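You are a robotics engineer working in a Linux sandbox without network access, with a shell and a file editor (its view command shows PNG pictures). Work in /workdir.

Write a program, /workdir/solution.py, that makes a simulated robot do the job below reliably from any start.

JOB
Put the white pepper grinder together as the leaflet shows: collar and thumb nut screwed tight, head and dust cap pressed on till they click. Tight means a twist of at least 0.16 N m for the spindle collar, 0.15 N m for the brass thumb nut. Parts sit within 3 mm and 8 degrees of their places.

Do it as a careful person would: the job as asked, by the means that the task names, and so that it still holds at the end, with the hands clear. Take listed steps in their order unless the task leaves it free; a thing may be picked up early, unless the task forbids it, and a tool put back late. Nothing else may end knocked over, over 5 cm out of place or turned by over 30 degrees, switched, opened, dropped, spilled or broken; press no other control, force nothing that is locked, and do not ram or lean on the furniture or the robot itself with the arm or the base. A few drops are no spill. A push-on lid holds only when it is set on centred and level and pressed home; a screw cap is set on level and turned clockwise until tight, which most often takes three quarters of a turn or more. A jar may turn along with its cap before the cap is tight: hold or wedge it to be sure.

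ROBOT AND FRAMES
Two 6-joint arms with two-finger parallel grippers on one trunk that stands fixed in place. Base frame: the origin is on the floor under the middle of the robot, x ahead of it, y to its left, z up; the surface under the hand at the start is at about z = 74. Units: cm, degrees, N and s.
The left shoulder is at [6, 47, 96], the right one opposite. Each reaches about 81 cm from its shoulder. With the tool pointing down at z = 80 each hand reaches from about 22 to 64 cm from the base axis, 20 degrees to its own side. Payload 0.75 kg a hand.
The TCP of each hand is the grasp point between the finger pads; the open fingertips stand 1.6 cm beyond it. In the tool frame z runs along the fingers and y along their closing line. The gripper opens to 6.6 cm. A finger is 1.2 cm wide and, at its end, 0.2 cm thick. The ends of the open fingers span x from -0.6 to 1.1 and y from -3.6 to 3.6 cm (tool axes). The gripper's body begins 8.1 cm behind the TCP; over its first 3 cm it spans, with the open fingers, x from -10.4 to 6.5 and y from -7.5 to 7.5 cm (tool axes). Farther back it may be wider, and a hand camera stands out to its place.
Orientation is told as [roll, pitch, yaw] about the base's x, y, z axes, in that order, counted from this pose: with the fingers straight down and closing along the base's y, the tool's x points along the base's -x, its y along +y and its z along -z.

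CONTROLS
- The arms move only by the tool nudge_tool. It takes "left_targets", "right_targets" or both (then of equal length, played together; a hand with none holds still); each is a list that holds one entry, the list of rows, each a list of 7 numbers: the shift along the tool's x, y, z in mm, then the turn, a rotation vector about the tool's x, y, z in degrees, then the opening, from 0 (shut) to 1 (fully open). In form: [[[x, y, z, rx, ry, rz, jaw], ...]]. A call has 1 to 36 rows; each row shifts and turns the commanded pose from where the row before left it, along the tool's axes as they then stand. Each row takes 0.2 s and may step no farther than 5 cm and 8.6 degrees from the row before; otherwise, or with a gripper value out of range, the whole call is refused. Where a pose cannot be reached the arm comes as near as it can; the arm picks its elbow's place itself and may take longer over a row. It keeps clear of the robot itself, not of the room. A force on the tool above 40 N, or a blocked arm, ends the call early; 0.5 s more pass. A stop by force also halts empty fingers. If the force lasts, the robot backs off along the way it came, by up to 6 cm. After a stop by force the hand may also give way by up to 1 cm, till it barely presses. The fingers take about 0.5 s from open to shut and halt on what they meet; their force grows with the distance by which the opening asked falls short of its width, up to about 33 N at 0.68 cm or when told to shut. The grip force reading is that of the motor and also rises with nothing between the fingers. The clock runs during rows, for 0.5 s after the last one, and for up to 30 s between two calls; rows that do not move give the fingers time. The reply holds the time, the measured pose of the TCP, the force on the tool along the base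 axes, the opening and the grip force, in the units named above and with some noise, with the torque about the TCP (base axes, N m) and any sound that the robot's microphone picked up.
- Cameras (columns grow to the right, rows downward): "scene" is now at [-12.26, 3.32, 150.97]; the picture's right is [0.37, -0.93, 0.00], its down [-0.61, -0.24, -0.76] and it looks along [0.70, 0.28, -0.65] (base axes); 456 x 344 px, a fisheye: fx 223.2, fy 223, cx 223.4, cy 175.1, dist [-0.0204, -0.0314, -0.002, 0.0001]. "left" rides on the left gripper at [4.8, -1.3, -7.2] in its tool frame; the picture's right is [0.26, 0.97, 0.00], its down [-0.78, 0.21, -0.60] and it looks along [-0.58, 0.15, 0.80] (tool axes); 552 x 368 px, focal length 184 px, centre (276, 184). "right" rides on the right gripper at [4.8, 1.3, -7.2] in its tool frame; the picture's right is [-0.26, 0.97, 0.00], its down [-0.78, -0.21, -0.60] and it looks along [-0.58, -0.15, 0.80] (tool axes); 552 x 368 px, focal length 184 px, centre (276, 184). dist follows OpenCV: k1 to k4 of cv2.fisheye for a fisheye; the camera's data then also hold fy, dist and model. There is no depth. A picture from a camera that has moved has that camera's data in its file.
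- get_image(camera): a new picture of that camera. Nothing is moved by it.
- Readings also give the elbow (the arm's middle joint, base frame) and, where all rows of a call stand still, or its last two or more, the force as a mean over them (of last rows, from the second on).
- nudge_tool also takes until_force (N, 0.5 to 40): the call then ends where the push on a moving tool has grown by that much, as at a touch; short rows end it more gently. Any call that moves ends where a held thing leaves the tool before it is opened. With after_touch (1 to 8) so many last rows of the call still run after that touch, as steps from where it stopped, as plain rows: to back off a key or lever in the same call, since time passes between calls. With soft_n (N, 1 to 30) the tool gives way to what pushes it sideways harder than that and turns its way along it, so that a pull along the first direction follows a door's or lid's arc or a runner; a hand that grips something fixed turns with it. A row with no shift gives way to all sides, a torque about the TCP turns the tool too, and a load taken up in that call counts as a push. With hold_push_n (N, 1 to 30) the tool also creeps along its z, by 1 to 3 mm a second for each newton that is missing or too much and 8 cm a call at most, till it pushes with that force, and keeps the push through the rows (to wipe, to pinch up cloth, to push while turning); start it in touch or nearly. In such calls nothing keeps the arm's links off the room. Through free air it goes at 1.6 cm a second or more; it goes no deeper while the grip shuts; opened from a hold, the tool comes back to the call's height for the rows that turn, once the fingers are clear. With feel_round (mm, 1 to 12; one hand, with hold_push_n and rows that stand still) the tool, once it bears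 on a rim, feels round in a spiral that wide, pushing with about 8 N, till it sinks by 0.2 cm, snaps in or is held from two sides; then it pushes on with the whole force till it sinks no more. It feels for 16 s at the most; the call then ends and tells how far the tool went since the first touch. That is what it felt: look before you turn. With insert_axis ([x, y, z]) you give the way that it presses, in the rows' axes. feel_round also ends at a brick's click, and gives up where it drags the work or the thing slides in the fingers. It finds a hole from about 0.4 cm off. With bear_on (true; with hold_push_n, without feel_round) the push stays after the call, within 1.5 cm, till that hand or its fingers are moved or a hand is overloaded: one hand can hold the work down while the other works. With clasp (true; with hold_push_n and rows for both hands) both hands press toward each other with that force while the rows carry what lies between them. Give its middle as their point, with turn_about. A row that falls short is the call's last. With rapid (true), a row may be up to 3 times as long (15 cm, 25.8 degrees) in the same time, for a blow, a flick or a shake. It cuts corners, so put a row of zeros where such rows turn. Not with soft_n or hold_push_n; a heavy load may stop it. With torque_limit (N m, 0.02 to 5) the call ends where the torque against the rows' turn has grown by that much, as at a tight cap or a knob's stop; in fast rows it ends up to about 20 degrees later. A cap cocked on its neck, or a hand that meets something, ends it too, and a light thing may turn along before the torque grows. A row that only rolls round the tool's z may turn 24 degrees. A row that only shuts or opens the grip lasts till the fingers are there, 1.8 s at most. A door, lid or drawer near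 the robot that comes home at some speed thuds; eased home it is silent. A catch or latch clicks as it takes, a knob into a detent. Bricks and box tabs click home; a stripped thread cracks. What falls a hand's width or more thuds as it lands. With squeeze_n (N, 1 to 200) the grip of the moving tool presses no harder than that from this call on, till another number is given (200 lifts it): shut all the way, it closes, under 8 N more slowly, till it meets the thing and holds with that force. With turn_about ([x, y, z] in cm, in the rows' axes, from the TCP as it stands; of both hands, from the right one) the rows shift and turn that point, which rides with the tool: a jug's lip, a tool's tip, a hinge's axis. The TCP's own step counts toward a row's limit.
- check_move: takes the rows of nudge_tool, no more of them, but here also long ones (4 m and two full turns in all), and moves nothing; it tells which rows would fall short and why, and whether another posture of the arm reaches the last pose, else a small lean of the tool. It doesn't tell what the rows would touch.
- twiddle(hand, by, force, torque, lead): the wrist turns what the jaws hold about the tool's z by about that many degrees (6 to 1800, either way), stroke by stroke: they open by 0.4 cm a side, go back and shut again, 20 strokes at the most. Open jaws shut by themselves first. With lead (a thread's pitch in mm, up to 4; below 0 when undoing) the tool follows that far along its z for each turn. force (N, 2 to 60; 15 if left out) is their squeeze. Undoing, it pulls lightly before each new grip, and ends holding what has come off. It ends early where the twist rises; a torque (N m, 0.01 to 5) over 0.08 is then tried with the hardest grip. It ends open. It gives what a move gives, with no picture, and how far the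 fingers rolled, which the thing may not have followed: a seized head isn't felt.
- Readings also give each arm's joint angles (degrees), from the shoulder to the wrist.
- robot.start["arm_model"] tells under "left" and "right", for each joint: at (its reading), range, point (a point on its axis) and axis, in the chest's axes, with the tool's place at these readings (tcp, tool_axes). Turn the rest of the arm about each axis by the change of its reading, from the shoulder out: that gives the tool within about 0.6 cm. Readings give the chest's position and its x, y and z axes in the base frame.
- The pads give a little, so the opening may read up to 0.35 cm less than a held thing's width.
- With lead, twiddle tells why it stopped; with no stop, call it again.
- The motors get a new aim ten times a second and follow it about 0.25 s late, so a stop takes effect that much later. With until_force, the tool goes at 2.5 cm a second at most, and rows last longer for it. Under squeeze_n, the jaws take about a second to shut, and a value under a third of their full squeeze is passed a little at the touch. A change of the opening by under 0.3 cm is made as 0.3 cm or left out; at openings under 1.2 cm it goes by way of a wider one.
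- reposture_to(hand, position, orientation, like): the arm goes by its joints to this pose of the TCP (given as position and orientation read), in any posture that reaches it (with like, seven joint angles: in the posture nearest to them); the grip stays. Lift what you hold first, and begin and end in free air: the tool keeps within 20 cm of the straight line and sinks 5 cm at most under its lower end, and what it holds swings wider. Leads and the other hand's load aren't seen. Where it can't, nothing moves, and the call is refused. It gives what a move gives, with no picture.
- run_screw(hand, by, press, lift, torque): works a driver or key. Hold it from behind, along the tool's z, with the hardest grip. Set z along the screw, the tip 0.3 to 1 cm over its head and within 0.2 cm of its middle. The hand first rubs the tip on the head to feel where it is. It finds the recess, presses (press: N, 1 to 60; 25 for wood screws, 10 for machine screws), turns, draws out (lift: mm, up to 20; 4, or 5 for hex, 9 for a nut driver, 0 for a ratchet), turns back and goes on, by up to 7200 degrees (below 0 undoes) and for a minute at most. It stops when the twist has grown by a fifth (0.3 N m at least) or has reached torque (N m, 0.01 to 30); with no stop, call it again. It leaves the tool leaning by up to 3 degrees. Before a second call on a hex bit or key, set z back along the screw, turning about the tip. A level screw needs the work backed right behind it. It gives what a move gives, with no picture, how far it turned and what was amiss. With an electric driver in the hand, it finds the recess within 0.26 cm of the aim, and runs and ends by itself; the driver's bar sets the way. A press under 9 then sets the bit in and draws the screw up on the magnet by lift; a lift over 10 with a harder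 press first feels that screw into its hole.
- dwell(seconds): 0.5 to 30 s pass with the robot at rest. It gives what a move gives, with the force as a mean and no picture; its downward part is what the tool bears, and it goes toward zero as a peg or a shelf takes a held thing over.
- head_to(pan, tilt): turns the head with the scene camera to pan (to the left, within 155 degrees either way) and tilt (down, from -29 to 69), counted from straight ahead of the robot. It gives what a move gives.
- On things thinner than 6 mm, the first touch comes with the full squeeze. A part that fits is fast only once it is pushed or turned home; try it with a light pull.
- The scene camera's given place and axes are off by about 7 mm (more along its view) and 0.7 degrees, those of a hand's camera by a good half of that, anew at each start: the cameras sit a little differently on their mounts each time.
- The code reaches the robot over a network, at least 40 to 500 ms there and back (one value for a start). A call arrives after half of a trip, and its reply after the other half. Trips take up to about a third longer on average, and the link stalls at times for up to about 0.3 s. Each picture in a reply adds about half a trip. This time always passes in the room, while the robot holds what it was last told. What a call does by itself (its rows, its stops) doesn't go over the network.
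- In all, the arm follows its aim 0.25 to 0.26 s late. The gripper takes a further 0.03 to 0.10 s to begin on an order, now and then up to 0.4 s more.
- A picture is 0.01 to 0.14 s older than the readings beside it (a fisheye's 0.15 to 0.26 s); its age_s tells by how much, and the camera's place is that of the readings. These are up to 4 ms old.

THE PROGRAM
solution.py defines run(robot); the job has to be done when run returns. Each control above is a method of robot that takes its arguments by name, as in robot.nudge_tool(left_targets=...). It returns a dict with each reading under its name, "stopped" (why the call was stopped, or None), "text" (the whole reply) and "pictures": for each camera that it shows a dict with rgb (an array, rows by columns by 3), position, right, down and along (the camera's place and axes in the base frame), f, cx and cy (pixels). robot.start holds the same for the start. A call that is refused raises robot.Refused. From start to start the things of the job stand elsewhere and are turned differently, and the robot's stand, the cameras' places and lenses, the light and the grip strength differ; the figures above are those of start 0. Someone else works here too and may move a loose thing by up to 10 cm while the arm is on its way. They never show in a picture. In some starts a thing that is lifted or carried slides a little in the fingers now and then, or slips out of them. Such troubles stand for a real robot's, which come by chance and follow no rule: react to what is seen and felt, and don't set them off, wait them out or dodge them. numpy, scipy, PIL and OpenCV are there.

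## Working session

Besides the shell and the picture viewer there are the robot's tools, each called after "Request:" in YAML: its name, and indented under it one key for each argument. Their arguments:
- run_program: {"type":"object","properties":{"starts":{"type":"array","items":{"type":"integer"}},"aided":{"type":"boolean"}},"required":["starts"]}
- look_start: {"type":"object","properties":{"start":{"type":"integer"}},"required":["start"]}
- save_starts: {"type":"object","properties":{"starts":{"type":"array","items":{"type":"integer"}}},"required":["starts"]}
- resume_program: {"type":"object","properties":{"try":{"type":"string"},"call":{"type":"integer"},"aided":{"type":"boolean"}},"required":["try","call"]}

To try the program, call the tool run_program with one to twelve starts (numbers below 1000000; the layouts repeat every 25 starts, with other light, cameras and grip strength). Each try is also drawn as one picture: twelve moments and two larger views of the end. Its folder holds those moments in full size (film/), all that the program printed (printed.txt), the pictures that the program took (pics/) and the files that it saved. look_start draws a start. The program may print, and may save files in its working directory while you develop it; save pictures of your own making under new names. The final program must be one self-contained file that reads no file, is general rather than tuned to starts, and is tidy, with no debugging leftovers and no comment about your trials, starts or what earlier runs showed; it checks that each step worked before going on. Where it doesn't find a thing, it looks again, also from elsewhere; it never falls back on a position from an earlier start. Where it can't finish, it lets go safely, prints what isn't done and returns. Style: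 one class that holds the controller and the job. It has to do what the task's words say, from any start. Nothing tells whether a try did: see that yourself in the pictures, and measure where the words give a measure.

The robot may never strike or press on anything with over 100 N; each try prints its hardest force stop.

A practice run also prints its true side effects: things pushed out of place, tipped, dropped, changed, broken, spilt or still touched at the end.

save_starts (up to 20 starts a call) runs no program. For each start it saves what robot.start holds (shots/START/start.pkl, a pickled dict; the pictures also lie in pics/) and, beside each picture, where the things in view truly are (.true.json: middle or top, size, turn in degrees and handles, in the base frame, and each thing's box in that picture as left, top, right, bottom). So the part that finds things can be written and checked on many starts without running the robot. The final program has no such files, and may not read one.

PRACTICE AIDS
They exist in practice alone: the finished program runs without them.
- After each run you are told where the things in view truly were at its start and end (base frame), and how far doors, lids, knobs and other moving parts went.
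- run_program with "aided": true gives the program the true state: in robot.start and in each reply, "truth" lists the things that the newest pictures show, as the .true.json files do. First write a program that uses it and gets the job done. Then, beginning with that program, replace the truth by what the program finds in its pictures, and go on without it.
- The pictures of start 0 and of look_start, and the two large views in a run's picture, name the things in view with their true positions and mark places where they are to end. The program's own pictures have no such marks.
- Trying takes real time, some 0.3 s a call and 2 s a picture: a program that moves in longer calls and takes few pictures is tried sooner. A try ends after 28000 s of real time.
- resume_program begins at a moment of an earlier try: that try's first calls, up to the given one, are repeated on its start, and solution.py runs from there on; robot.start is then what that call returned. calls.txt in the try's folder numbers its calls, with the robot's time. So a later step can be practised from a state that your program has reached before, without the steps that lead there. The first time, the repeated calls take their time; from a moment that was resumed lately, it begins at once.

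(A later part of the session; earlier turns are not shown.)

```bash
cd /workdir && cut -c1-230 runs/026_start53/trace.txt | head -120
```

```text
c9 spot head 0.00 False (array([ 50.5, -12.4,  74.4]), 0)
c9 spot nut 0.00 False (array([ 54.1, -21. ,  74.4]), 0)
c9 spot collar 0.46 [52.03 30.53 74.4 ] (array([51.7, 30.4, 74.4]), 0)
c9 spot jar 0.17 [48.99  9.58 74.  ] (array([50.1,  9.2, 74. ]), 0)
c9 spot ring 0.56 [59.17 27.76 74.4 ] (array([59.3, 28. , 74.4]), 0)
c9 spot cone 0.53 [62.14 35.72 74.4 ] (array([61.9, 36.1, 74.4]), 0)
c9 spot cap 0.08 [72.73 26.26 74.  ] (array([ 58.9, -12.7,  74.4]), 0)
c9 spot spring 0.47 [54.61 38.44 74.4 ] (array([54.3, 38.5, 74.4]), 0)
c9 look left v0 collar 0.54/0 jar 0.58/0 ring 0.75/0 cone 0.79/0 spring 0.54/0
c12 spot head 0.67 [ 50.97 -12.02  74.4 ] (array([ 50.5, -12.4,  74.4]), 0)
c12 spot nut 0.46 [ 53.82 -20.72  74.4 ] (array([ 54.1, -21. ,  74.4]), 0)
c12 spot cap 0.07 [ 73.85 -13.94  74.  ] (array([ 58.9, -12.7,  74.4]), 0)
c12 look right v1 head 0.68/2 nut 0.76/0
c15 spot cap 0.08 [71.59 -6.97 74.  ] (array([ 58.9, -12.7,  74.4]), 0)
c15 look left v2 ring 0.79/2 jar 0.23/0
c18 spot cap 0.49 [ 58.5  -12.69  74.4 ] (array([ 58.9, -12.7,  74.4]), 0)
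c18 look right v3 head 0.61/1 nut 0.68/0 jar 0.70/0 cap 0.81/0
c18 === FIT jar
c19 grip ('left', 'jar') [-40.68  45.  ]
c21 look left v4 ring 0.67/0 head 0.66/1 jar 0.55/0
c23 look left v5 jar 0.42/1
c25 look left v6 jar 0.38/2
c29 look left v7 jar 0.37/0
c30 take left jar True 4.89 25.8 [49.76  9.3  74.01] (array([50.1,  9.2, 74. ]), 0)
c34 look left v8 jar 0.51/4
c36 lower jar to -0.40 [0. 0. 0.] [-6.3, 10.9, 8.0]
c39 look left v9 jar 0.47/9
c41 look left v10 jar 0.49/14
c42 === DONE jar (array([0., 0., 0.]), 0, 'jar', array([33.6, -0.8, 74. ]), 0)
c42 === FIT collar
c42 grip ('left', 'collar') [-19.49  20.  ]
c44 look left v11 collar 0.56/1 ring 0.78/0 cone 0.80/0 spring 0.51/0
c46 look left v12 collar 0.54/1 ring 0.82/1 spring 0.51/0
c48 look left v13 collar 0.53/1 ring 0.77/1 cone 0.69/0 spring 0.48/0
c50 look left v14 collar 0.44/1 ring 0.64/2 cone 0.61/0
c51 take left collar True 4.9 25.8 [51.16 30.89 74.42] (array([51.8, 30.3, 74.5]), 1)
c55 look right v15 head 0.60/1 collar 0.45/6 jar 0.45/6
c57 look left v16 collar 0.44/3 ring 0.70/0 jar 0.36/4
c59 look left v17 collar 0.44/0 head 0.61/1 !jar 0.19/1
c60 look right v18 collar 0.63/4 head 0.65/0 jar 0.36/0
c65 look left v19 collar 0.44/0 head 0.55/2 !jar 0.13/0
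c66 look right v20 collar 0.53/1 head 0.67/0 jar 0.37/0
c66 aligned collar [-0.04 -0.06 10.27] (array([ 0.1, -0.3, 10.4]), 1, 'jar', array([33.6, -0.8, 74. ]), 0)
c67 lower collar to 8.96 [ 0.06 -0.01  9.11] [1.7, -3.4, 5.8]
c71 look left v21 collar 0.56/0 head 0.55/1
c72 look right v22 collar 0.58/1 head 0.66/0 jar 0.39/0
c72 place collar 9.1 [-0.02  0.01  9.08] (array([0. , 0. , 9.1]), 0, 'jar', array([33.8, -1.1, 74. ]), 0)
c73 look right v23 collar 0.59/0 head 0.63/0 jar 0.39/0
c75 look right v24 collar 0.48/1 jar 0.23/0
c77 look right v25 collar 0.54/2 jar 0.44/0
c80 stroke collar [-0.03  0.02  9.09] (array([0. , 0. , 9.1]), 0, 'jar', array([33.7, -1.1, 74. ]), 0) -30.0
c83 look left v26 collar 0.46/1 jar 0.45/0
c83 stroke collar [-0.03  0.03  9.07] (array([0. , 0. , 9.1]), 0, 'jar', array([33.8, -1. , 74. ]), 0) -30.0
c94 look left v27 collar 0.40/2 jar 0.40/0
c94 stroke collar [-0.03  0.04  8.96] (array([0., 0., 9.]), 0, 'jar', array([33.8, -1. , 74. ]), 0) -169.0
c103 look left v28 collar 0.41/2 jar 0.46/0
c103 stroke collar [-0.03  0.04  8.82] (array([0. , 0. , 8.9]), 0, 'jar', array([33.8, -1. , 74. ]), 0) 51.0
c112 look left v29 collar 0.40/5 jar 0.49/0
c112 stroke collar [-0.03  0.05  8.69] (array([0. , 0. , 8.7]), 0, 'jar', array([33.7, -0.9, 74. ]), 0) -88.0
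c121 look left v30 collar 0.41/2 jar 0.51/0
c121 stroke collar [-0.03  0.05  8.55] (array([0. , 0. , 8.5]), 0, 'jar', array([33.7, -0.9, 74. ]), 0) 132.0
c132 look left v31 collar 0.40/3 jar 0.54/0
c132 stroke collar [-0.03  0.05  8.38] (array([0. , 0. , 8.4]), 0, 'jar', array([33.7, -0.9, 74. ]), 0) -6.0
c139 EVENT nudge_tool ['left_targets'] ['stopped in row 5 (left hand): the torque grew by the amount asked; the commanded pose is now the measured one'] [-4.1, 8.2, -0.6] [1.1, 0.6, 1.3]
c146 tighten collar idle 0.08 peak 0.29 [(0.24, -0.13, 4.9), (0.23, -0.13, 4.9), (0.29, -0.17, 4.9), (0.34, -0.24, 4.9), (0.3, -0.28, 4.9), (0.37, -0.28, 4.9), (0.53, -0.39, 4.9)]
c154 look left v32 collar 0.43/3 head 0.49/1
c155 look right v33 collar 0.55/0 head 0.61/0 jar 0.41/1
c155 place collar 8.28 [-0.02  0.05  8.36] (array([0. , 0. , 8.3]), 0, 'jar', array([33.9, -0.8, 74. ]), 0)
c156 === DONE collar (array([0. , 0. , 8.3]), 0, 'jar', array([33.9, -0.8, 74. ]), 0)
c156 === FIT spring
c156 grip ('left', 'spring') [-9.64 20.  ]
c158 look left v34 cone 0.77/0 spring 0.34/2
c160 look left v35 cone 0.77/0 spring 0.42/1
c164 look left v36 cone 0.82/0 spring 0.44/0
c166 look left v37 cone 0.77/0 spring 0.43/1
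c167 take left spring True 1.16 26.0 [53.81 38.76 74.4 ] (array([54.4, 38.3, 74.4]), 1)
c170 look right v38 collar 0.48/2 head 0.68/0 jar 0.40/0
c172 look left v39 collar 0.52/1 ring 0.81/0
c174 look left v40 collar 0.51/1
c175 look right v41 collar 0.52/0 head 0.53/4 spring 0.49/5 jar 0.40/0
c180 look left v42 collar 0.53/1 !jar 0.08/0
c181 look right v43 collar 0.55/0 head 0.56/4 spring 0.44/1 jar 0.39/0
c181 aligned spring [ 0.03 -0.02 15.56] (array([-0.2,  0.3, 15.2]), 2, 'jar', array([33.9, -0.8, 74. ]), 0)
c182 lower spring to 14.19 [ 0.3  -0.52 15.17] [5.7, -9.0, 14.3]
c183 lower spring to 13.99 [ 0.18 -0.11 14.25] [1.5, -5.3, 7.6]
c184 lower spring to 11.17 [ 0.18 -0.29 11.74] [2.2, -4.9, 9.4]
c185 lower spring to 10.97 [ 0.22 -0.29 11.73] [-0.6, 0.6, 9.4]
c188 look left v44 collar 0.54/0
c189 look right v45 collar 0.53/1 head 0.55/3 !spring 0.24/1 jar 0.39/0
c190 look left v46 collar 0.54/1
c191 look right v47 collar 0.53/1 head 0.54/3 !spring 0.30/1 jar 0.40/0
c192 look left v48 collar 0.52/0
c193 look right v49 collar 0.54/0 head 0.55/4 !spring 0.00/10 jar 0.41/0
c198 look left v50 collar 0.52/1 !jar 0.07/0
c199 look right v51 collar 0.56/0 head 0.54/2 !spring 0.00/4 jar 0.42/0
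c200 look left v52 collar 0.52/1 !jar 0.07/0
c201 look right v53 collar 0.57/0 head 0.54/3 !spring 0.00/7 jar 0.44/0
c202 look left v54 collar 0.51/0 !jar 0.05/0
c203 look right v55 collar 0.55/0 head 0.54/3 !spring 0.00/7 jar 0.42/0
c205 look left v56 collar 0.52/0 !jar 0.06/0
c206 look right v57 collar 0.57/0 head 0.57/4 spring 0.41/0 jar 0.42/0
c206 aligned spring [-0.    0.   15.58] (array([-0.3,  0.5, 15. ]), 11, 'jar', array([33.9, -0.8, 74. ]), 1)
c207 lower spring to 14.20 [ 0.22 -0.14 15.41] [7.6, -11.4, 4.8]
c208 lower spring to 14.00 [ 0.17 -0.34 15.41] [-0.5, 1.2, 13.0]
c211 look left v58 collar 0.53/0
c212 look right v59 collar 0.54/1 head 0.55/2 jar 0.42/0
c213 look left v60 collar 0.54/0
c214 look right v61 collar 0.56/0 head 0.56/2 jar 0.39/0
c215 look left v62 collar 0.52/0
c216 look right v63 collar 0.55/1 head 0.56/3 jar 0.44/0
c219 look left v64 collar 0.53/0
c220 look right v65 collar 0.56/0 head 0.58/3 jar 0.42/0
c221 look left v66 collar 0.54/0
c222 look right v67 collar 0.54/0 head 0.58/3 jar 0.39/0
c223 look left v68 collar 0.54/0
c224 look right v69 collar 0.54/0 head 0.60/3 jar 0.39/0
c224 aligned spring [ 0.03 -0.07 15.53] (array([-0.2,  0.4, 14.8]), 17, 'jar', array([33.9, -0.9, 74. ]), 0)
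c225 lower spring to 14.20 [ 0.19 -0.2  14.63] [1.6, -4.9, 9.0]
c226 lower spring to 14.00 [ 0.21 -0.21 14.59] [3.4, -3.6, 10.3]
c229 look left v70 collar 0.52/0
```

```bash
cd /workdir; wc -l dev/*.py; cat dev/p0.py dev/p1.py
```

```text
   176 dev/ba.py
    76 dev/base.py
     7 dev/build.py
  1265 dev/core.py
    22 dev/e1.py
    40 dev/e2.py
    26 dev/e3.py
    13 dev/e4.py
    13 dev/e5.py
    16 dev/fing.py
    64 dev/fing2.py
     6 dev/full.py
    88 dev/hook.py
    17 dev/mont.py
    31 dev/off.py
    53 dev/p0.py
   319 dev/p1.py
   367 dev/p2.py
   251 dev/p3.py
   275 dev/p4.py
    20 dev/t1.py
    20 dev/t2.py
    24 dev/t3.py
    21 dev/t4.py
    18 dev/t5.py
    25 dev/util.py
     7 dev/vm.py
    12 dev/x1.py
     9 dev/x10.py
    20 dev/x11.py
    16 dev/x12.py
    19 dev/x13.py
    14 dev/x14.py
    20 dev/x2.py
    18 dev/x3.py
    16 dev/x4.py
    27 dev/x5.py
    13 dev/x6.py
    42 dev/x7.py
     7 dev/x8.py
    15 dev/x9.py
    29 dev/xl.py
  3537 total
# Each part is a body of revolution: its outline (radius, height), the corners of the
# outline that show as rings, and the corners at which a side that shows begins.
SHAPES = {
    "jar": dict(patch=(2.5, 5.5), outline=[(0, 0.42), (2.17, 0.42), (2.24, 7.7), (0, 7.7)], rings=[1, 2], sides=[1], grain=0.13),
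    "collar": dict(patch=(2.5, 1.5), outline=[(0, 0), (2.5, 0), (2.51, 1.92), (2.0, 1.98), (2.03, 2.63), (1.12, 2.72), (1.16, 2.97),
                            (0.27, 3.0), (0.27, 6.7), (0, 6.7)], rings=[1, 2, 4, 6], sides=[1, 3, 7]),
    "spring": dict(patch=(0.65, 0.5), outline=[(0.5, 0.02), (0.62, 0.02), (0.62, 0.95), (0.5, 0.95)], rings=[1, 2], sides=[1], grain=0.06),
    "cone": dict(patch=(1.1, 1.0), outline=[(0.3, 0), (0.85, 0), (1.1, 1.6), (0.3, 1.6)], rings=[1, 2, 3], sides=[1]),
    "ring": dict(patch=(1.75, 1.1), outline=[(1.2, 0), (1.75, 0), (1.75, 2.2), (1.28, 2.2)], rings=[0, 1, 2, 3], sides=[1]),
    "head": dict(patch=(2.5, 1.9), outline=[(2.1, 0), (2.48, 0), (2.52, 2.52), (2.24, 2.6), (2.2, 3.57), (1.31, 3.6), (1.31, 3.2), (2.0, 3.2)],
                 rings=[1, 2, 4, 5], sides=[1, 3]),
    "nut": dict(patch=(1.2, 0.8), outline=[(0, 0.03), (1.22, 0.03), (1.23, 1.08), (0.9, 1.52), (0, 1.52)], rings=[1, 2, 3], sides=[1]),
    "cap": dict(patch=(2.6, 1.8), outline=[(0, 0), (2.6, 0), (2.6, 3.02), (0, 3.02)], rings=[1, 2], sides=[1]),
}

# The finger on the tool's +y side, with y counted from its inner face.
FINGER_HULL = [(1.0, -0.05, 1.7), (-0.2, -0.05, 1.65), (1.0, 0.3, 1.7), (-0.2, 0.3, 1.65), (1.75, 1.85, -2.0),
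               (2.6, 0.2, -4.0), (-2.2, 0.4, -4.0), (3.8, 0.2, -4.5), (3.8, 3.2, -4.5), (-2.2, 3.2, -4.0),
               (3.8, 0.2, -7.0), (3.8, 3.2, -7.0), (-3.0, 0.4, -8.0), (-3.0, 3.2, -8.0)]
FINGER_EDGES = [((0.9, 0.02, 1.55), (-0.067, 0.002, 1.482), 5),
                ((-0.067, 0.002, 1.482), (-2.066, 0.546, -4.0), 20),
                ((0.863, 0.154, 1.6), (1.611, 1.683, -2.0), 14)]

# Boxes that enclose the hand, in tool axes; the fingers' y counts from their inner face.
FINGER_BOXES = [((-0.6, 0, 0), (1.1, 0.9, 1.6)), ((-1.4, 0, -2), (1.8, 1.9, 0)), ((-3, 0, -8.1), (3.8, 3.2, -2))]
BODY_BOXES = [((-3.5, -7.5, -13), (3.8, 7.5, -8.1)), ((-10.4, -2.5, -14), (0, 2.5, -8.1)), ((0, -3.2, -11), (6.5, 3.2, -6.2))]

# Width at the grip, height of the fingertips over the part's foot, and how far
# behind the tips the part's axis crosses the pads.
GRIPS = {"jar": (5.0, 4.6, 1.2), "collar": (5.0, 0.4, 0.6), "spring": (1.3, 0.2, 0.4), "cone": (2.2, 0.5, 0.6),
         "ring": (3.5, 0.6, 0.6), "head": (5.0, 0.8, 0.7), "nut": (2.4, 0.25, 0.4), "cap": (5.2, 1.1, 0.7)}
LEANS = (20, 25, 30, 12, 38, 0, 46)
JAR_LEANS = (45, 52, 40, 60, 68, 76)

# Heights of a part's foot over the jar's: where it comes to rest by itself, and where it is home.
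HEIGHTS = {"collar": (9.1, 8.28), "spring": (11.33, 11.33), "cone": (12.38, 12.38), "ring": (11.08, 11.08),
           "head": (10.8, 10.28), "nut": (14.58, 13.98), "cap": (13.1, 12.88)}
SNAP_FITS = ("head", "cap")
# Degrees of one stroke of the wrist, and of all strokes at the most.
THREADS = {"collar": (140, 1300), "nut": (290, 3400)}
JAR_TOP = 9.75
SPINDLE_TOP = 15.0
PAD_MIDDLE = 0.35
FINGERTIP = 1.6
WORK_SPOT = np.array([33.0, 0.0, TABLE])

SEARCH_ORDER = ("head", "nut", "collar", "jar", "ring", "cone", "cap", "spring")
SEARCH_PLACES = [(55, 24), (54, 4), (60, 34), (40, 18), (30, 6), (66, 12), (27, 24), (42, 38), (62, 50), (26, 44)]
LEAST_SCORE = {"jar": 0.16, "spring": 0.22}
LEAST_QUALITY = {"jar": 0.2, "spring": 0.3}
SLIDE = np.array([0.15, 0.02, 0.15, 0.7, 3.0, 0])
FIRM_TWIST = 0.27
LEAST_TWIST = 0.17
"""Assembles the pepper grinder: jar, collar, spring, cone, ring, head, nut, cap.

Units are cm, degrees, N and N m. Frames are 4 x 4 matrices. The arms' readings
are a few degrees off, so one Kalman filter holds the calibration of both arms and
cameras together with the places of all parts; it is fed with the edges that the
hand cameras see.
"""
import cv2
import numpy as np
from scipy.spatial import ConvexHull
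from scipy.spatial.transform import Rotation

HANDS = ("left", "right")
SIDE = {"left": 1, "right": -1}
OTHER = {"left": "right", "right": "left"}
JOINTS = [0, 1, 3, 4, 5, 6]
RAD = np.pi / 180
TOOL_DOWN = np.diag([-1.0, 1.0, -1.0])
FULL_OPENING = 6.6
TABLE = 74.0
TRAY_FLOOR = 74.4
TRAY_RIM = 75.4

# Standard deviations of each arm's calibration terms before anything is seen.
CALIBRATION = {
    "base": [0.6, 0.6, 0.6, 0.4, 0.4, 0.4],
    "joint": [0.5, 0.5, 0.5, 2.5, 2.5, 2.5],
    "sag": [0.4, 0.4, 0.6],
    "local": [0.08, 0.08, 0.08, 0.2, 0.2, 0.2],
    "mount": [0.5, 0.5, 0.5, 0.45, 0.45, 0.45],
}
CAMERA_PLACE = np.array([4.83, -1.28, -7.25])
CAMERA_AXES = np.array([[0.2565, 0.9666, 0], [-0.7757, 0.206, -0.5966], [-0.5767, 0.1528, 0.8025]])

# A joint rests at its aim + middle -/+ half, by the way it came.
PLAY_MIDDLE = [0, 1.4, 0.35, 0, 0.1, 0]
PLAY_HALF = [0.12, 1.22, 0.47, 0.15, 0.25, 0.12]
STIFFNESS = np.array([0.6, 3.0, 2.6, 0.15, 0.45, 0.15])  # N m a degree

#@SHAPES

class Trouble(Exception):
    """A step has not worked."""


def turn(vector):
    """Rotation matrix of a rotation vector in degrees."""
    return cv2.Rodrigues(np.asarray(vector, float) * RAD)[0]


def turn_vector(matrix):
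    return Rotation.from_matrix(matrix).as_rotvec(degrees=True)


def frame(position=(0, 0, 0), axes=np.eye(3)):
    matrix = np.eye(4)
    matrix[:3, :3], matrix[:3, 3] = axes, position
    return matrix


def small_motion(six):
    return frame(six[:3], turn(six[3:]))


def inverse(matrix):
    return frame(-matrix[:3, :3].T @ matrix[:3, 3], matrix[:3, :3].T)


def carry(matrix, points):
    return np.asarray(points) @ matrix[:3, :3].T + matrix[:3, 3]


def shifted(matrix, shift):
    return frame(shift) @ matrix


def twists(matrix):
    """World twists of unit shifts along, and turns about, the axes of a frame."""
    axes = matrix[:3, :3]
    moments = np.cross(matrix[:3, 3], axes.T).T
    return np.block([[axes, moments * RAD], [np.zeros((3, 3)), axes * RAD]])


def leaning(position, yaw, lean):
    """Tool frame whose fingers lean from straight down toward the heading yaw."""
    return frame(position, turn([0, 0, yaw]) @ turn([0, -lean, 0]) @ TOOL_DOWN)


def unit(vectors):
    return vectors / (np.linalg.norm(vectors, axis=-1, keepdims=True) + 1e-9)


def ramp(values, low, high):
    return np.clip((values - low) / (high - low), 0, 1)


def circle(radius, height, count):
    angles = np.linspace(0, 2 * np.pi, count, endpoint=False)
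    return np.c_[radius * np.cos(angles), radius * np.sin(angles), np.full(count, height)]


def project(view, points):
    """Pixels of points in the camera's frame, and which of them lie in the picture."""
    pixels = points[..., :2] / points[..., 2:].clip(0.1) * view["f"] + view["centre"]
    inside = (pixels > 4) & (pixels < np.array(view["rgb"].shape[1::-1]) - 5)
    return pixels, inside.all(-1) & (points[..., 2] > 1)


def sample(image, pixels):
    grid = np.asarray(pixels, np.float32).reshape(len(pixels), -1, 2)
    values = cv2.remap(image, grid, None, cv2.INTER_LINEAR, borderMode=cv2.BORDER_REPLICATE)
    return values.reshape(pixels.shape[:-1] + image.shape[2:])


class GrinderAssembly:
    def __init__(self, robot):
        self.robot = robot
        self.reading = start = robot.start
        self.slots, spread = {}, []
        for key, values in ([((h, k), v) for h in HANDS for k, v in CALIBRATION.items()]
                            + [(name, [0] * 6) for name in SHAPES]):
            self.slots[key] = slice(len(spread), len(spread) + len(values))
            spread += values
        self.state = np.zeros(len(spread))
        self.cov = np.diag(np.square(spread))
        self.model = {h: self.read_model(h) for h in HANDS}
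        self.joints = {h: self.read_joints(h, self.read_pose(h)) for h in HANDS}
        self.aim = {h: self.read_pose(h) for h in HANDS}
        self.opening = {h: start[h + "_grip_width"] for h in HANDS}
        self.play = {h: np.array([PLAY_MIDDLE, PLAY_HALF]) for h in HANDS}
        self.mount, self.camera_bias = {}, {}
        for hand in HANDS:
            mirror = np.array([1, SIDE[hand], 1])
            axes = CAMERA_AXES * mirror * np.array([[SIDE[hand]], [1], [1]])
            self.mount[hand] = frame(CAMERA_PLACE * mirror, Rotation.from_matrix(axes.T).as_matrix())
            self.camera_bias[hand] = (start["pictures"][hand]["position"]
                                      - (self.read_pose(hand) @ self.mount[hand])[:3, 3])
        self.seen_at = dict(self.joints)
        self.parent, self.anchor, self.lost = {}, {}, set()
        self.white = {}
        self.finger = ConvexHull(FINGER_HULL).equations
        self.solid = {}
        for name, shape in SHAPES.items():
            corners = [(r if r else -1, z + 0.5) for r, z in shape["outline"]]
            solid = cv2.fillPoly(np.zeros((550, 150), np.uint8), [np.int32(np.round(np.multiply(corners, 50)))], 1)
            self.solid[name] = cv2.erode(solid, np.ones((3, 3), np.uint8))
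        self.sounds, self.done = [], []

    # ------------------------------------------------------------ kinematics

    def read_model(self, hand):
        model = self.reading["arm_model"][hand]
        chest = frame(self.reading["chest position"], np.transpose(self.reading["chest axes"]))
        axes = Rotation.from_matrix(np.transpose(model["tool_axes"])).as_matrix()
        return {"at": np.array(model["at"])[JOINTS],
                "range": np.array(model["range"])[JOINTS],
                "point": carry(chest, model["point"])[JOINTS],
                "axis": unit(np.array(model["axis"])[JOINTS] @ chest[:3, :3].T),
                "tool": chest @ frame(model["tcp"], axes)}

    def read_pose(self, hand):
        axes = Rotation.from_euler("xyz", self.reading[hand + "_orientation"], degrees=True)
        return frame(self.reading[hand + "_position"], axes.as_matrix() @ TOOL_DOWN)

    def read_joints(self, hand, pose):
        """The joint readings, refined with the more finely read pose."""
        return self.joints_for(hand, pose, np.array(self.reading[hand + "_joint angles"])[JOINTS])

    def chain(self, hand, joints, base=np.eye(4)):
        """Tool frame of the nominal arm and the world twists of its joints."""
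        model, link = self.model[hand], base
        axes, points = [], []
        for axis, point, angle in zip(model["axis"], model["point"], joints - model["at"]):
            axes.append(link[:3, :3] @ axis)
            points.append(carry(link, point))
            rotation = turn(axis * angle)
            link = link @ frame(point - rotation @ point, rotation)
        return link @ model["tool"], np.hstack([np.cross(points, axes), axes]).T * RAD

    def joints_for(self, hand, pose, joints):
        """Joint angles near the given ones at which the arm reads this pose."""
        for _ in range(4):
            tool, jacobian = self.chain(hand, joints)
            jacobian[:3] += np.cross(jacobian[3:].T, tool[:3, 3]).T
            jacobian[3:] *= 20
            miss = np.r_[pose[:3, 3] - tool[:3, 3], 20 * RAD * turn_vector(pose[:3, :3] @ tool[:3, :3].T)]
            joints = joints + np.linalg.solve(jacobian.T @ jacobian + 2e-3 * np.eye(6), jacobian.T @ miss)
        return joints

    def term(self, *key):
        return self.state[self.slots[key]]

    def calibrated(self, hand, joints):
        """True tool frame, its twists per joint and its twists per term of the state."""
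        shoulder = frame(self.model[hand]["point"][1])
        base = shoulder @ small_motion(self.term(hand, "base")) @ inverse(shoulder)
        pitches = np.array([joints[1], joints[1] + joints[2] - 90, joints[1] + joints[2] + joints[4] - 90])
        loads = np.array([np.sin(pitches[0] * RAD), np.cos(pitches[1] * RAD), np.cos(pitches[2] * RAD)])
        bent = joints + self.term(hand, "joint")
        bent[[1, 2, 4]] += loads * self.term(hand, "sag")
        tool, per_joint = self.chain(hand, bent, base)
        tool = tool @ small_motion(self.term(hand, "local"))
        per_term = np.zeros((6, len(self.state)))
        per_term[:, self.slots[hand, "base"]] = twists(shoulder)
        per_term[:, self.slots[hand, "joint"]] = per_joint
        per_term[:, self.slots[hand, "sag"]] = per_joint[:, [1, 2, 4]] * loads
        per_term[:, self.slots[hand, "local"]] = twists(tool)
        return tool, per_joint, per_term

    def tool(self, hand):
        return self.calibrated(hand, self.joints[hand])[0]

    def solve(self, hand, pose, joints, offset=np.eye(4)):
        """Joint angles that bring tool @ offset to the pose, or None.

        Near a straight wrist the heading gives way, so that the forearm does not spin.
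        """
        low, high = self.model[hand]["range"].T + [[4], [-4]]
        weights = np.array([1, 1, 1, 20, 20, 2])
        for _ in range(40):
            tool, jacobian, _ = self.calibrated(hand, joints)
            place = tool @ offset
            jacobian[:3] += np.cross(jacobian[3:].T, place[:3, 3]).T
            miss = np.r_[pose[:3, 3] - place[:3, 3], RAD * turn_vector(pose[:3, :3] @ place[:3, :3].T)]
            calm = RAD * np.exp(-(joints[4] / 18) ** 2)
            rows = np.vstack([jacobian * weights[:, None], calm * np.eye(6)[3]])
            miss = np.r_[miss * weights, -calm * joints[3]]
            step = np.linalg.solve(rows.T @ rows + 2e-5 * np.eye(6), rows.T @ miss)
            largest = np.abs(step).max()
            joints = np.clip(joints + step * 15 / max(15, largest), low, high)
            if largest < 0.01:
                break
        return joints if np.abs(miss[:5]).max() < 0.05 else None

    def heading(self, hand, point):
        """Direction from the shoulder to a point."""
        x, y = np.asarray(point)[:2] - self.model[hand]["point"][1][:2]
        return np.arctan2(y, x) / RAD

    # ---------------------------------------------------------------- motion

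    def call(self, control, **arguments):
        self.reading = getattr(self.robot, control)(**arguments)
        for hand in HANDS:
            self.joints[hand] = self.read_joints(hand, self.read_pose(hand))
        self.sounds += [line for line in self.reading["text"].splitlines() if line.startswith("heard")]
        return self.reading

    def send(self, hand, aims, settle=2, **options):
        """Leads the commanded pose through the aims; tells why it was stopped, if it was."""
        rows, jaw = [], float(np.clip(self.opening[hand] / FULL_OPENING, 0, 1))
        for aim in aims:
            step = inverse(self.aim[hand]) @ aim
            vector = turn_vector(step[:3, :3])
            count = int(max(np.linalg.norm(step[:3, 3]) / 4.5, np.linalg.norm(vector) / 8)) + 1
            for i in range(count):
                shift = turn(-vector * i / count) @ step[:3, 3] * 10
                rows.append((np.r_[shift, vector] / count).tolist() + [jaw])
            self.aim[hand] = aim
        rows += [[0, 0, 0, 0, 0, 0, jaw]] * settle
        for first in range(0, len(rows), 36):
            reply = self.call("nudge_tool", **{hand + "_targets": [rows[first:first + 36]]}, **options)
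            if reply["stopped"]:
                self.aim[hand] = self.read_pose(hand)
                break
        self.check_grip(hand)
        return reply["stopped"]

    def path(self, hand, pose, step, offset):
        """Joint angles along the straight way from here to the pose."""
        joints = self.joints[hand]
        here = self.tool(hand) @ offset
        shift, vector = pose[:3, 3] - here[:3, 3], turn_vector(pose[:3, :3] @ here[:3, :3].T)
        count = int(max(np.linalg.norm(shift) / step, np.linalg.norm(vector) / 6)) + 1
        path = []
        for share in np.arange(1, count + 1) / count:
            between = frame(here[:3, 3] + share * shift, turn(share * vector) @ here[:3, :3])
            joints = self.solve(hand, between, joints, offset)
            if joints is None:
                raise Trouble(f"the {hand} hand cannot reach {np.round(pose[:3, 3])}")
            path.append(joints)
        return path

    def follow(self, hand, path, learn=True, **options):
        """Follows a joint path, aiming each joint ahead by its play."""
        middle, half = self.play[hand]
        held = self.joints[hand]
        aimed = self.joints_for(hand, self.aim[hand], held)
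        aims, travel = [], np.zeros(6)
        for joints in path:
            moves = np.abs(joints - held) > 0.03
            way = np.sign(joints - held)
            travel = np.where(moves, np.where(way * travel > 0, travel, 0) + joints - held, travel)
            aimed = np.where(moves, joints - middle + way * half, aimed)
            held = np.where(moves, joints, held)
            aims.append(self.chain(hand, aimed)[0])
        stopped = self.send(hand, aims, **options)
        if learn and not stopped:
            miss = np.clip(self.joints[hand] - held, -1, 1) * (travel != 0)
            middle += 0.45 * miss
            half -= 0.04 * miss * np.sign(travel)
        return stopped

    def move(self, hand, pose, step=2.0, within=None, offset=np.eye(4)):
        """Moves tool @ offset straight to the pose through free air, correcting until within reach."""
        for _ in range(4):
            stopped = self.follow(hand, self.path(hand, pose, step, offset))
            miss = np.linalg.norm((self.tool(hand) @ offset - pose)[:3, 3])
            if stopped:
                step = min(step, 0.7)
            elif within is None or miss < within:
                return
        if miss > 1:
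            raise Trouble(f"the {hand} hand does not get to {np.round(pose[:3, 3])}")

    def set_opening(self, hand, width, **options):
        self.opening[hand] = width
        self.send(hand, [], settle=3, **options)
        return self.reading[hand + "_grip_width"]
```

```bash
cd /workdir; cat dev/p2.py
```

```text
    # -------------------------------------------------------------- estimates

    def thing(self, name):
        """Frame of a part or of a tool, and its twists per term of the state."""
        if name in HANDS:
            tool, _, per_term = self.calibrated(name, self.joints[name])
            return tool, per_term
        if self.parent[name]:
            base, per_term = self.thing(self.parent[name])
        else:
            base, per_term = np.eye(4), np.zeros((6, len(self.state)))
        pose = base @ self.anchor[name] @ small_motion(self.state[self.slots[name]])
        per_term[:, self.slots[name]] = twists(pose)
        return pose, per_term

    def pose(self, name):
        return self.thing(name)[0]

    def root(self, name):
        """The part that a part is mounted on, or that part itself."""
        return self.root(self.parent[name]) if self.parent[name] in SHAPES else name

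    def known(self):
        return [name for name in self.parent if self.root(name) not in self.lost]

    def held(self, hand):
        return next((name for name in self.parent if self.parent[name] == hand), None)

    def camera(self, hand):
        tool, per_term = self.thing(hand)
        mount = self.mount[hand]
        lens = tool @ frame(mount[:3, 3]) @ small_motion(self.term(hand, "mount"))
        per_term[:, self.slots[hand, "mount"]] = twists(lens)
        return lens @ frame(axes=mount[:3, :3]), per_term

    def assume(self, name, pose, spread, parent=None):
        """Begins the estimate of a part anew, fixed to the world, a tool or another part."""
        self.anchor[name] = inverse(self.pose(parent)) @ pose if parent else pose
        self.parent[name] = parent
        self.lost.discard(name)
        slot = self.slots[name]
        self.state[slot], self.cov[slot], self.cov[:, slot] = 0, 0, 0
        self.cov[slot, slot] = np.diag(np.square(spread))

    def loosen(self, name, spread):
        slot = self.slots[name]
        self.cov[slot, slot] += np.diag(np.square(spread))

    def age(self, hand):
        """Lets the local part of the calibration fade with the way that the arm has gone."""
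        way = np.linalg.norm((self.joints[hand] - self.seen_at[hand]) * [1, 1, 0.7, 0.5, 0.5, 0.3])
        kept = np.exp(-way / 25)
        slot = self.slots[hand, "local"]
        self.state[slot] *= kept
        self.cov[slot] *= kept
        self.cov[:, slot] *= kept
        self.cov[slot, slot] += np.diag(np.square(CALIBRATION["local"])) * (1 - kept ** 2)
        self.seen_at[hand] = self.joints[hand]

    # ---------------------------------------------------------------- seeing

    def picture(self, hand):
        shot = self.robot.get_image(camera=hand)["pictures"][hand]
        axes = Rotation.from_matrix(np.transpose([shot["right"], shot["down"], shot["along"]])).as_matrix()
        read = frame(shot["position"] - self.camera_bias[hand], axes) @ inverse(self.mount[hand])
        self.joints[hand] = self.joints_for(hand, read, self.joints[hand])
        for each in HANDS:
            self.age(each)
        view = {"hand": hand, "f": shot["f"], "centre": np.array([shot["cx"], shot["cy"]]) - 0.5,
                "rgb": np.asarray(shot["rgb"], np.float32), "blurred": {}}
        view["rgb"] = view["rgb"] * (128 / self.table_colour(view))
        soft = self.blurred(view, 0.8)
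        yellow = (soft[..., :2].min(2) - soft[..., 2]) / (soft.max(2) + 15)
        view["corns"] = dict(view, rgb=500 * yellow.clip(0.03, 0.22)[..., None], blurred={})
        return view

    def table_colour(self, view):
        """Colour of the bare table in this camera, by which its pictures are balanced."""
        hand = view["hand"]
        camera = self.camera(hand)[0]
        points = np.mgrid[20:72:1.0, -45:45:1.0, TABLE:TABLE + 1].reshape(3, -1).T
        pixels, seen = project(view, carry(inverse(camera), points))
        seen[seen] = ~self.behind_fingers(points[seen], camera[:3, 3])
        if seen.sum() > 50:
            colours = sample(view["rgb"], pixels[seen])
            grey = (colours.min(1) > 0.66 * colours.max(1)) & (colours[:, 1] > 0.5 * np.percentile(colours[:, 1], 90))
            if grey.sum() > 300 or hand not in self.white:
                self.white[hand] = np.median(colours[grey], axis=0)
        return self.white.get(hand, np.full(3, 128, np.float32))

    def blurred(self, view, sigma):
        sigma = round(sigma * 2.5) / 2.5
        if sigma not in view["blurred"]:
            view["blurred"][sigma] = cv2.GaussianBlur(view["rgb"], (0, 0), sigma).reshape(view["rgb"].shape)
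        return view["blurred"][sigma]

    def behind_fingers(self, points, eye):
        hidden = np.zeros(len(points), bool)
        for hand in HANDS:
            to_tool = inverse(self.tool(hand))
            gap = np.array([0, self.reading[hand + "_grip_width"] / 2, 0])
            for mirror in ([1, 1, 1], [1, -1, 1]):
                near = self.finger[:, :3] @ (carry(to_tool, eye) * mirror - gap) + self.finger[:, 3]
                far = (carry(to_tool, points) * mirror - gap) @ self.finger[:, :3].T + self.finger[:, 3]
                crossing = near / (near - far + 1e-12)
                enter = np.where(far < near, crossing, 0).max(1).clip(0)
                leave = np.where(far > near, crossing, 1).min(1).clip(None, 1)
                hidden |= enter < leave
        return hidden

    def behind_part(self, name, pose, points, eye, or_before=False):
        """Which points a part at this pose hides from the eye."""
        points, eye = carry(inverse(pose), points), carry(inverse(pose), eye)
        radius, height = np.max(SHAPES[name]["outline"], axis=0)
        reach, rays = np.hypot(radius, height / 2), unit(eye - points)
        along = (([0, 0, height / 2] - points) * rays).sum(1)
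        steps = along[:, None] + np.arange(-reach, reach, 0.06)
        trace = points[:, None] + rays[:, None] * steps[..., None]
        cells = np.stack([np.hypot(trace[..., 0], trace[..., 1]), trace[..., 2] + 0.5], -1) * 50
        solid = cv2.remap(self.solid[name], cells.astype(np.float32), None, cv2.INTER_NEAREST)
        return ((solid > 0) & ((steps > 0.04) | or_before)).any(1)

    def visible(self, view, name, pose, points, outline_only=False):
        """Which points of a part, given in its own frame, the camera can see."""
        camera = self.camera(view["hand"])[0]
        points = carry(pose, points)
        seen = project(view, carry(inverse(camera), points))[1]
        seen &= ~self.behind_fingers(points, camera[:3, 3])
        for other in {name, *self.known()}:
            if seen.any():
                place = pose if other == name else self.pose(other)
                seen[seen] = ~self.behind_part(other, place, points[seen], camera[:3, 3], outline_only and other == name)
        return seen

    def edges(self, view, name, pose):
        """Points and tangents of a part's visible edges, in its own frame."""
        shape = SHAPES[name]
        outline = np.array(shape["outline"], float)
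        eye = carry(inverse(pose), self.camera(view["hand"])[0][:3, 3])
        per_cm = view["f"] / np.linalg.norm(eye) / 3
        points, tangents = [], []
        for radius, height in outline[shape["rings"]]:
            points.append(circle(radius, height, int(np.clip(2 * np.pi * radius * per_cm, 12, 64))))
            tangents.append(unit(np.cross([0, 0, 1], points[-1])))
        for corner in shape["sides"]:
            (radius, height), (widening, rise) = outline[corner], outline[corner + 1] - outline[corner]
            cosine = (radius + widening / rise * (eye[2] - height)) / np.hypot(*eye[:2])
            if abs(cosine) < 0.95:
                count = int(np.clip(rise * per_cm * np.hypot(*eye[:2]) / np.linalg.norm(eye), 2, 14))
                for angle in np.arctan2(eye[1], eye[0]) + np.arccos(cosine) * np.array([-1, 1]):
                    outward = np.array([np.cos(angle), np.sin(angle), 0])
                    side = outward * widening + [0, 0, rise]
                    points.append(outward * radius + [0, 0, height] + np.outer((np.arange(count) + 0.5) / count, side))
                    tangents.append(np.tile(unit(side), (count, 1)))
        points, tangents = np.vstack(points), np.vstack(tangents)
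        seen = self.visible(view, name, pose, points, outline_only=name == "jar")
        return points[seen], tangents[seen]

    def edge_geometry(self, view, relative, points, tangents):
        """Pixels and normals of edge points, and their shift per small motion of the thing."""
        local = carry(relative, points)
        pixels = project(view, local)[0]
        along = unit(project(view, local + 0.01 * tangents @ relative[:3, :3].T)[0] - pixels)
        normals = np.c_[-along[:, 1], along[:, 0]]
        slope = np.c_[normals, -(normals * local[:, :2]).sum(1) / local[:, 2]] * view["f"] / local[:, 2:]
        slope = slope @ relative[:3, :3]
        return pixels, normals, np.c_[slope, np.cross(points, slope) * RAD]

    def edge_offsets(self, view, pixels, normals, window, sigma):
        """Distance along each normal to the likeliest edge in the picture, and its weight."""
        steps = np.arange(-window - 1, window + 1.01, 0.5)
        lines = pixels[:, None] + normals[:, None] * steps[:, None]
        beside = 2 * sigma * np.c_[normals[:, 1], -normals[:, 0]][:, None]
        profile = sum(sample(self.blurred(view, sigma), lines + k * beside) for k in (-1, 0, 1)) / 3
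        contrast = np.linalg.norm(profile[:, 2:] - profile[:, :-2], axis=2) * sigma / 0.8
        before, here, after, steps = contrast[:, :-2], contrast[:, 1:-1], contrast[:, 2:], steps[2:-2]
        merit = ((here >= after) & (here > before)) * np.minimum(here, 25) * np.exp(-(steps / window) ** 2)
        best = np.arange(len(pixels)), merit.argmax(1)
        refine = (before - after)[best] / ((before - 2 * here + after)[best] - 1e-9)
        offsets = steps[best[1]] + 0.25 * refine.clip(-1, 1)
        weights = (merit[best] > 2) * np.minimum(here[best] / 12, 1) / (1 + (4 * offsets / window) ** 2)
        return offsets, weights

    def best_match(self, view, relative, points, tangents, cov, sigma):
        """Searches the poses that the covariance allows for the one whose edges show best."""
        image = self.blurred(view, max(sigma, 1.2))
        normals = self.edge_geometry(view, relative, points, tangents)[1]
        values, vectors = np.linalg.eigh(cov)
        root = vectors * np.sqrt(values.clip(0))
        random = np.random.default_rng(0)
        draws = np.vstack([np.zeros(6), 1.4 * random.standard_normal((1500, 6))])
        for scatter in (0.45, 0.25, 0.12, 0):
            motions = draws @ root.T
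            moved = points + motions[:, None, :3] + np.cross(motions[:, None, 3:] * RAD, points)
            pixels = project(view, carry(relative, moved))[0]
            contrast = np.linalg.norm(sample(image, pixels + normals) - sample(image, pixels - normals), axis=2)
            merit = (contrast / (contrast + 14)).mean(1) - 0.004 * (draws ** 2).sum(1)
            elite = draws[np.argsort(-merit)[:12]]
            draws = np.vstack([elite, np.repeat(elite, 30, 0) + scatter * random.standard_normal((360, 6))])
        return root @ elite[0]

    def refine(self, view, relative, edges_at, motion, cov, sigma):
        """Fits a thing's small motion to the edges; gives it, its information and the fit's quality."""
        for window in (4, 3, 3, 2, 2):
            if window != 3:
                points, tangents = edges_at(motion)
            if len(points) < 10:
                return motion, np.zeros((6, 6)), np.zeros(6), 0
            pixels, normals, slope = self.edge_geometry(view, relative @ small_motion(motion), points, tangents)
            offsets, weights = self.edge_offsets(view, pixels, normals, window * max(1, sigma / 1.4), sigma)
            information = slope.T @ (slope * weights[:, None]) / sigma ** 2
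            pull = slope.T @ (offsets * weights) / sigma ** 2 + information @ motion
            motion = cov @ np.linalg.solve(np.eye(6) + information @ cov, pull)
        return motion, information, pull, weights.mean()

    def relation(self, hand, name):
        """A thing's frame in a camera's, and its small motion per term of the state."""
        (pose, thing_terms), (camera, camera_terms) = self.thing(name), self.camera(hand)
        return inverse(camera) @ pose, np.linalg.solve(twists(pose), thing_terms - camera_terms)

    def absorb(self, per_term, information, pull, floor):
        """Kalman update by a measured small motion, known no better than the floor allows."""
        spread = per_term @ self.cov @ per_term.T + np.diag(np.square(floor))
        gain = self.cov @ per_term.T @ np.linalg.inv(np.eye(6) + information @ spread)
        self.state += gain @ pull
        self.cov -= gain @ information @ per_term @ self.cov
        self.cov = (self.cov + self.cov.T) / 2

    def calibrate_mount(self, view):
        """Finds the camera's place on the hand from the outline of the open fingers."""
        hand, points, tangents, inside = view["hand"], [], [], []
        gap = np.array([0, self.reading[hand + "_grip_width"] / 2, 0])
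        for mirror in ([1, 1, 1], [1, -1, 1]):
            for first, last, count in FINGER_EDGES:
                side = np.subtract(last, first)
                points.append((first + gap + np.outer((np.arange(count) + 0.7) / (count + 0.4), side)) * mirror)
                tangents.append(np.tile(unit(side) * mirror, (count, 1)))
                inside.append(np.tile((gap + [0, 0.3, 0]) * mirror, (count, 1)))
        points, tangents, inside = np.vstack(points), np.vstack(tangents), np.vstack(inside)
        relative = self.relation(hand, hand)[0]
        pixels, normals, _ = self.edge_geometry(view, relative, points, tangents)
        normals *= np.sign(((pixels - project(view, carry(relative, inside))[0]) * normals).sum(1))[:, None]
        brightness, shift = np.log(self.blurred(view, 0.8).mean(2) + 10), np.zeros(3)
        for step, count, width in ((0.12, 13, 2.5), (0.04, 4, 1.5)):
            shifts = shift + step * np.mgrid[(slice(-count, count + 1),) * 3].reshape(3, -1).T
            pixels = project(view, carry(relative, points + shifts[:, None]))[0]
            contrast = sample(brightness, pixels + width * normals) - sample(brightness, pixels - width * normals)
            shift = shifts[contrast.clip(-0.2, 0.5).mean(1).argmax()]
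        self.term(hand, "mount")[:3] -= shift
        relative, per_term = self.relation(hand, hand)
        _, information, pull, quality = self.refine(view, relative, lambda motion: (points, tangents), np.zeros(6),
                                                    per_term @ self.cov @ per_term.T, 0.8)
        self.absorb(per_term, information, pull, [0.01, 0.01, 0.02, 0.2, 0.2, 0.2])
        return quality

    def measure(self, view, name, pose=None, spread=None):
        """Fits a part's edges near its estimate, or near a given pose; None if too little of it can show."""
        view = view["corns"] if name == "jar" else view
        if pose is None:
            pose, (relative, per_term) = self.pose(name), self.relation(view["hand"], name)
        else:
            relative, per_term = inverse(self.camera(view["hand"])[0]) @ pose, None
        cov = per_term @ self.cov @ per_term.T if spread is None else np.diag(np.square(spread))
        points, tangents = self.edges(view, name, pose)
        if len(points) < 14:
            return None
        distance = np.linalg.norm(relative[:3, 3])
        sigma = max(0.8, SHAPES[name].get("grain", 0) * view["f"] / distance)
        floor = np.array([0.002 * distance] * 3 + [0.7, 0.7, 0]) * sigma / 0.8
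        cov = cov + np.diag(floor ** 2)
        motion = self.best_match(view, relative, points, tangents, cov, sigma)
        motion, information, pull, quality = self.refine(
            view, relative, lambda motion: self.edges(view, name, pose @ small_motion(motion)), motion, cov, sigma)
        return {"quality": quality, "surprise": motion @ np.linalg.solve(cov + 1e-9 * np.eye(6), motion),
                "pose": pose @ small_motion(motion), "update": (per_term, information, pull, floor)}

    # -------------------------------------------------------------- searching

    def trays(self, view):
        """Mask of the teal and the purple tray, with all that stands on them."""
        if "trays" not in view:
            soft = self.blurred(view, 1.2)
            red, green, blue = np.moveaxis(soft / (soft.max(2, keepdims=True) + 25), 2, 0)
            view["trays"] = np.zeros(red.shape, np.uint8)
            for coloured in (np.minimum(green, blue) - red > 0.17, (blue - green > 0.15) & (red - green > 0.04)):
                coloured = cv2.morphologyEx(np.uint8(coloured), cv2.MORPH_OPEN, np.ones((3, 3)))
                patches = cv2.findContours(coloured, cv2.RETR_EXTERNAL, cv2.CHAIN_APPROX_SIMPLE)[0]
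                patches = [patch for patch in patches if cv2.contourArea(patch) > 250]
                if patches:
                    cv2.fillConvexPoly(view["trays"], cv2.convexHull(np.vstack(patches)), 1)
        return view["trays"]

    def likeness(self, view, name):
        """How much each pixel has the colour of a part."""
        soft = self.blurred(view, 0.8)
        bright = soft.max(2) + 15
        if name == "head":
            return ramp((soft[..., 0] - soft[..., 1:].max(2)) / bright, 0.15, 0.35)
        if name in ("nut", "jar"):
            yellow = (soft[..., :2].min(2) - soft[..., 2]) / bright
            return ramp(yellow, 0.15, 0.35) if name == "nut" else ramp(yellow, 0.06, 0.15)
        grey = 1 - ramp(np.ptp(soft, axis=2) / bright, 0.15, 0.3)
        if name == "collar":
            return grey * (1 - ramp(bright, 60, 85))
        trays = self.trays(view)
        table = grey * (1 - trays) * (abs(bright - 143) < 50)
        ground = (cv2.blur(bright * table, (61, 61)) + 1.43) / (cv2.blur(table, (61, 61)) + 0.01)
        unlike = ramp(abs(bright / ground - 1), 0.07, 0.18) * (1 - cv2.dilate(trays, np.ones((5, 5))) * (bright < ground) * 0.7)
        return np.float32(grey * np.maximum(unlike, cv2.erode(trays, np.ones((5, 5)))))

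    def blobs(self, view, name, likeness):
        """Places on the table where the picture has a patch of a part's colour and size."""
        radius, middle = SHAPES[name]["patch"]
        camera = self.camera(view["hand"])[0]
        grid = np.moveaxis(np.mgrid[19:76:0.3, -60:60:0.3, TRAY_FLOOR + middle:TRAY_FLOOR + middle + 1], 0, -1)[:, :, 0]
        pixels, seen = project(view, carry(inverse(camera), grid))
        seen &= np.linalg.norm(grid - camera[:3, 3], axis=2) < 42
        seen[seen] = ~self.behind_fingers(grid[seen], camera[:3, 3])
        plan = sample(likeness, pixels) * seen
        plan = cv2.GaussianBlur(plan, (0, 0), radius / 0.45) - cv2.GaussianBlur(plan, (0, 0), radius / 0.2)
        peaks = (plan == cv2.dilate(plan, np.ones((7, 7)))) & (plan > 0.1) & seen
        places = grid[peaks][np.argsort(-plan[peaks])]
        for other in self.known():
            if other != name and len(places):
                pose = self.pose(other)
                apart = np.linalg.norm(places[:, :2] - pose[:2, 3], axis=1) > SHAPES[other]["patch"][0] + radius / 2
                places = places[(apart | (pose[2, 3] > 79)) & ~self.behind_part(other, pose, places, camera[:3, 3])]
        return places[:5]

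    def colour_match(self, view, name, pose, likeness):
        """By how much a part's surface has more of its colour than the ground around it, if both show."""
        camera = self.camera(view["hand"])[0]
        outline = np.array(SHAPES[name]["outline"], float)
        shares = np.array([[0.25], [0.75]])
        faces = np.vstack([a + shares * (b - a) for a, b in zip(outline, np.roll(outline, -1, 0)) if a[0] + b[0] > 0.6])
        inside = np.vstack([circle(radius, height, int(6 + 6 * radius)) for radius, height in faces])
        middle = carry(pose, [0, 0, outline[:, 1].max() / 2])
        around = middle * [1, 1, 0] + circle(SHAPES[name]["patch"][0] + 0.9, TRAY_FLOOR, 24)
        everything = np.vstack([carry(pose, inside)[::4], around])
        free = project(view, carry(inverse(camera), everything))[1] & ~self.behind_fingers(everything, camera[:3, 3])
        values = []
        for points in (inside, carry(inverse(pose), around)):
            points = carry(pose, points[self.visible(view, name, pose, points)])
            if len(points) < 6:
                return 0
            values.append(sample(likeness, project(view, carry(inverse(camera), points))[0]))
        return (values[0].mean() - np.sqrt(np.mean(values[1] ** 2))) * ramp(free.mean(), 0.6, 0.95)

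    def support(self, view, place):
        """Height of the ground under a place."""
        pixels = project(view, carry(inverse(self.camera(view["hand"])[0]), [[*place[:2], TRAY_RIM - 0.5]]))[0]
        return TRAY_FLOOR if sample(self.trays(view), pixels).all() else TABLE

    def spot(self, view, name):
        """The best pose for a part anywhere in a picture, and its score."""
        likeness = self.likeness(view, name)
        best = 0, None
        for place in self.blobs(view, name, likeness):
            ground = TABLE if name == "jar" else self.support(view, place)
            slack = 0.2 + 0.2 * SHAPES[name]["patch"][0]
            fit = self.measure(view, name, frame([*place[:2], ground]), [slack, slack, 0.05, 0.5, 0.5, 0])
            if fit:
                score = fit["quality"] * self.colour_match(view, name, fit["pose"], likeness)
                if score > best[0]:
                    best = score, frame([*fit["pose"][:2, 3], ground])
        return best
```

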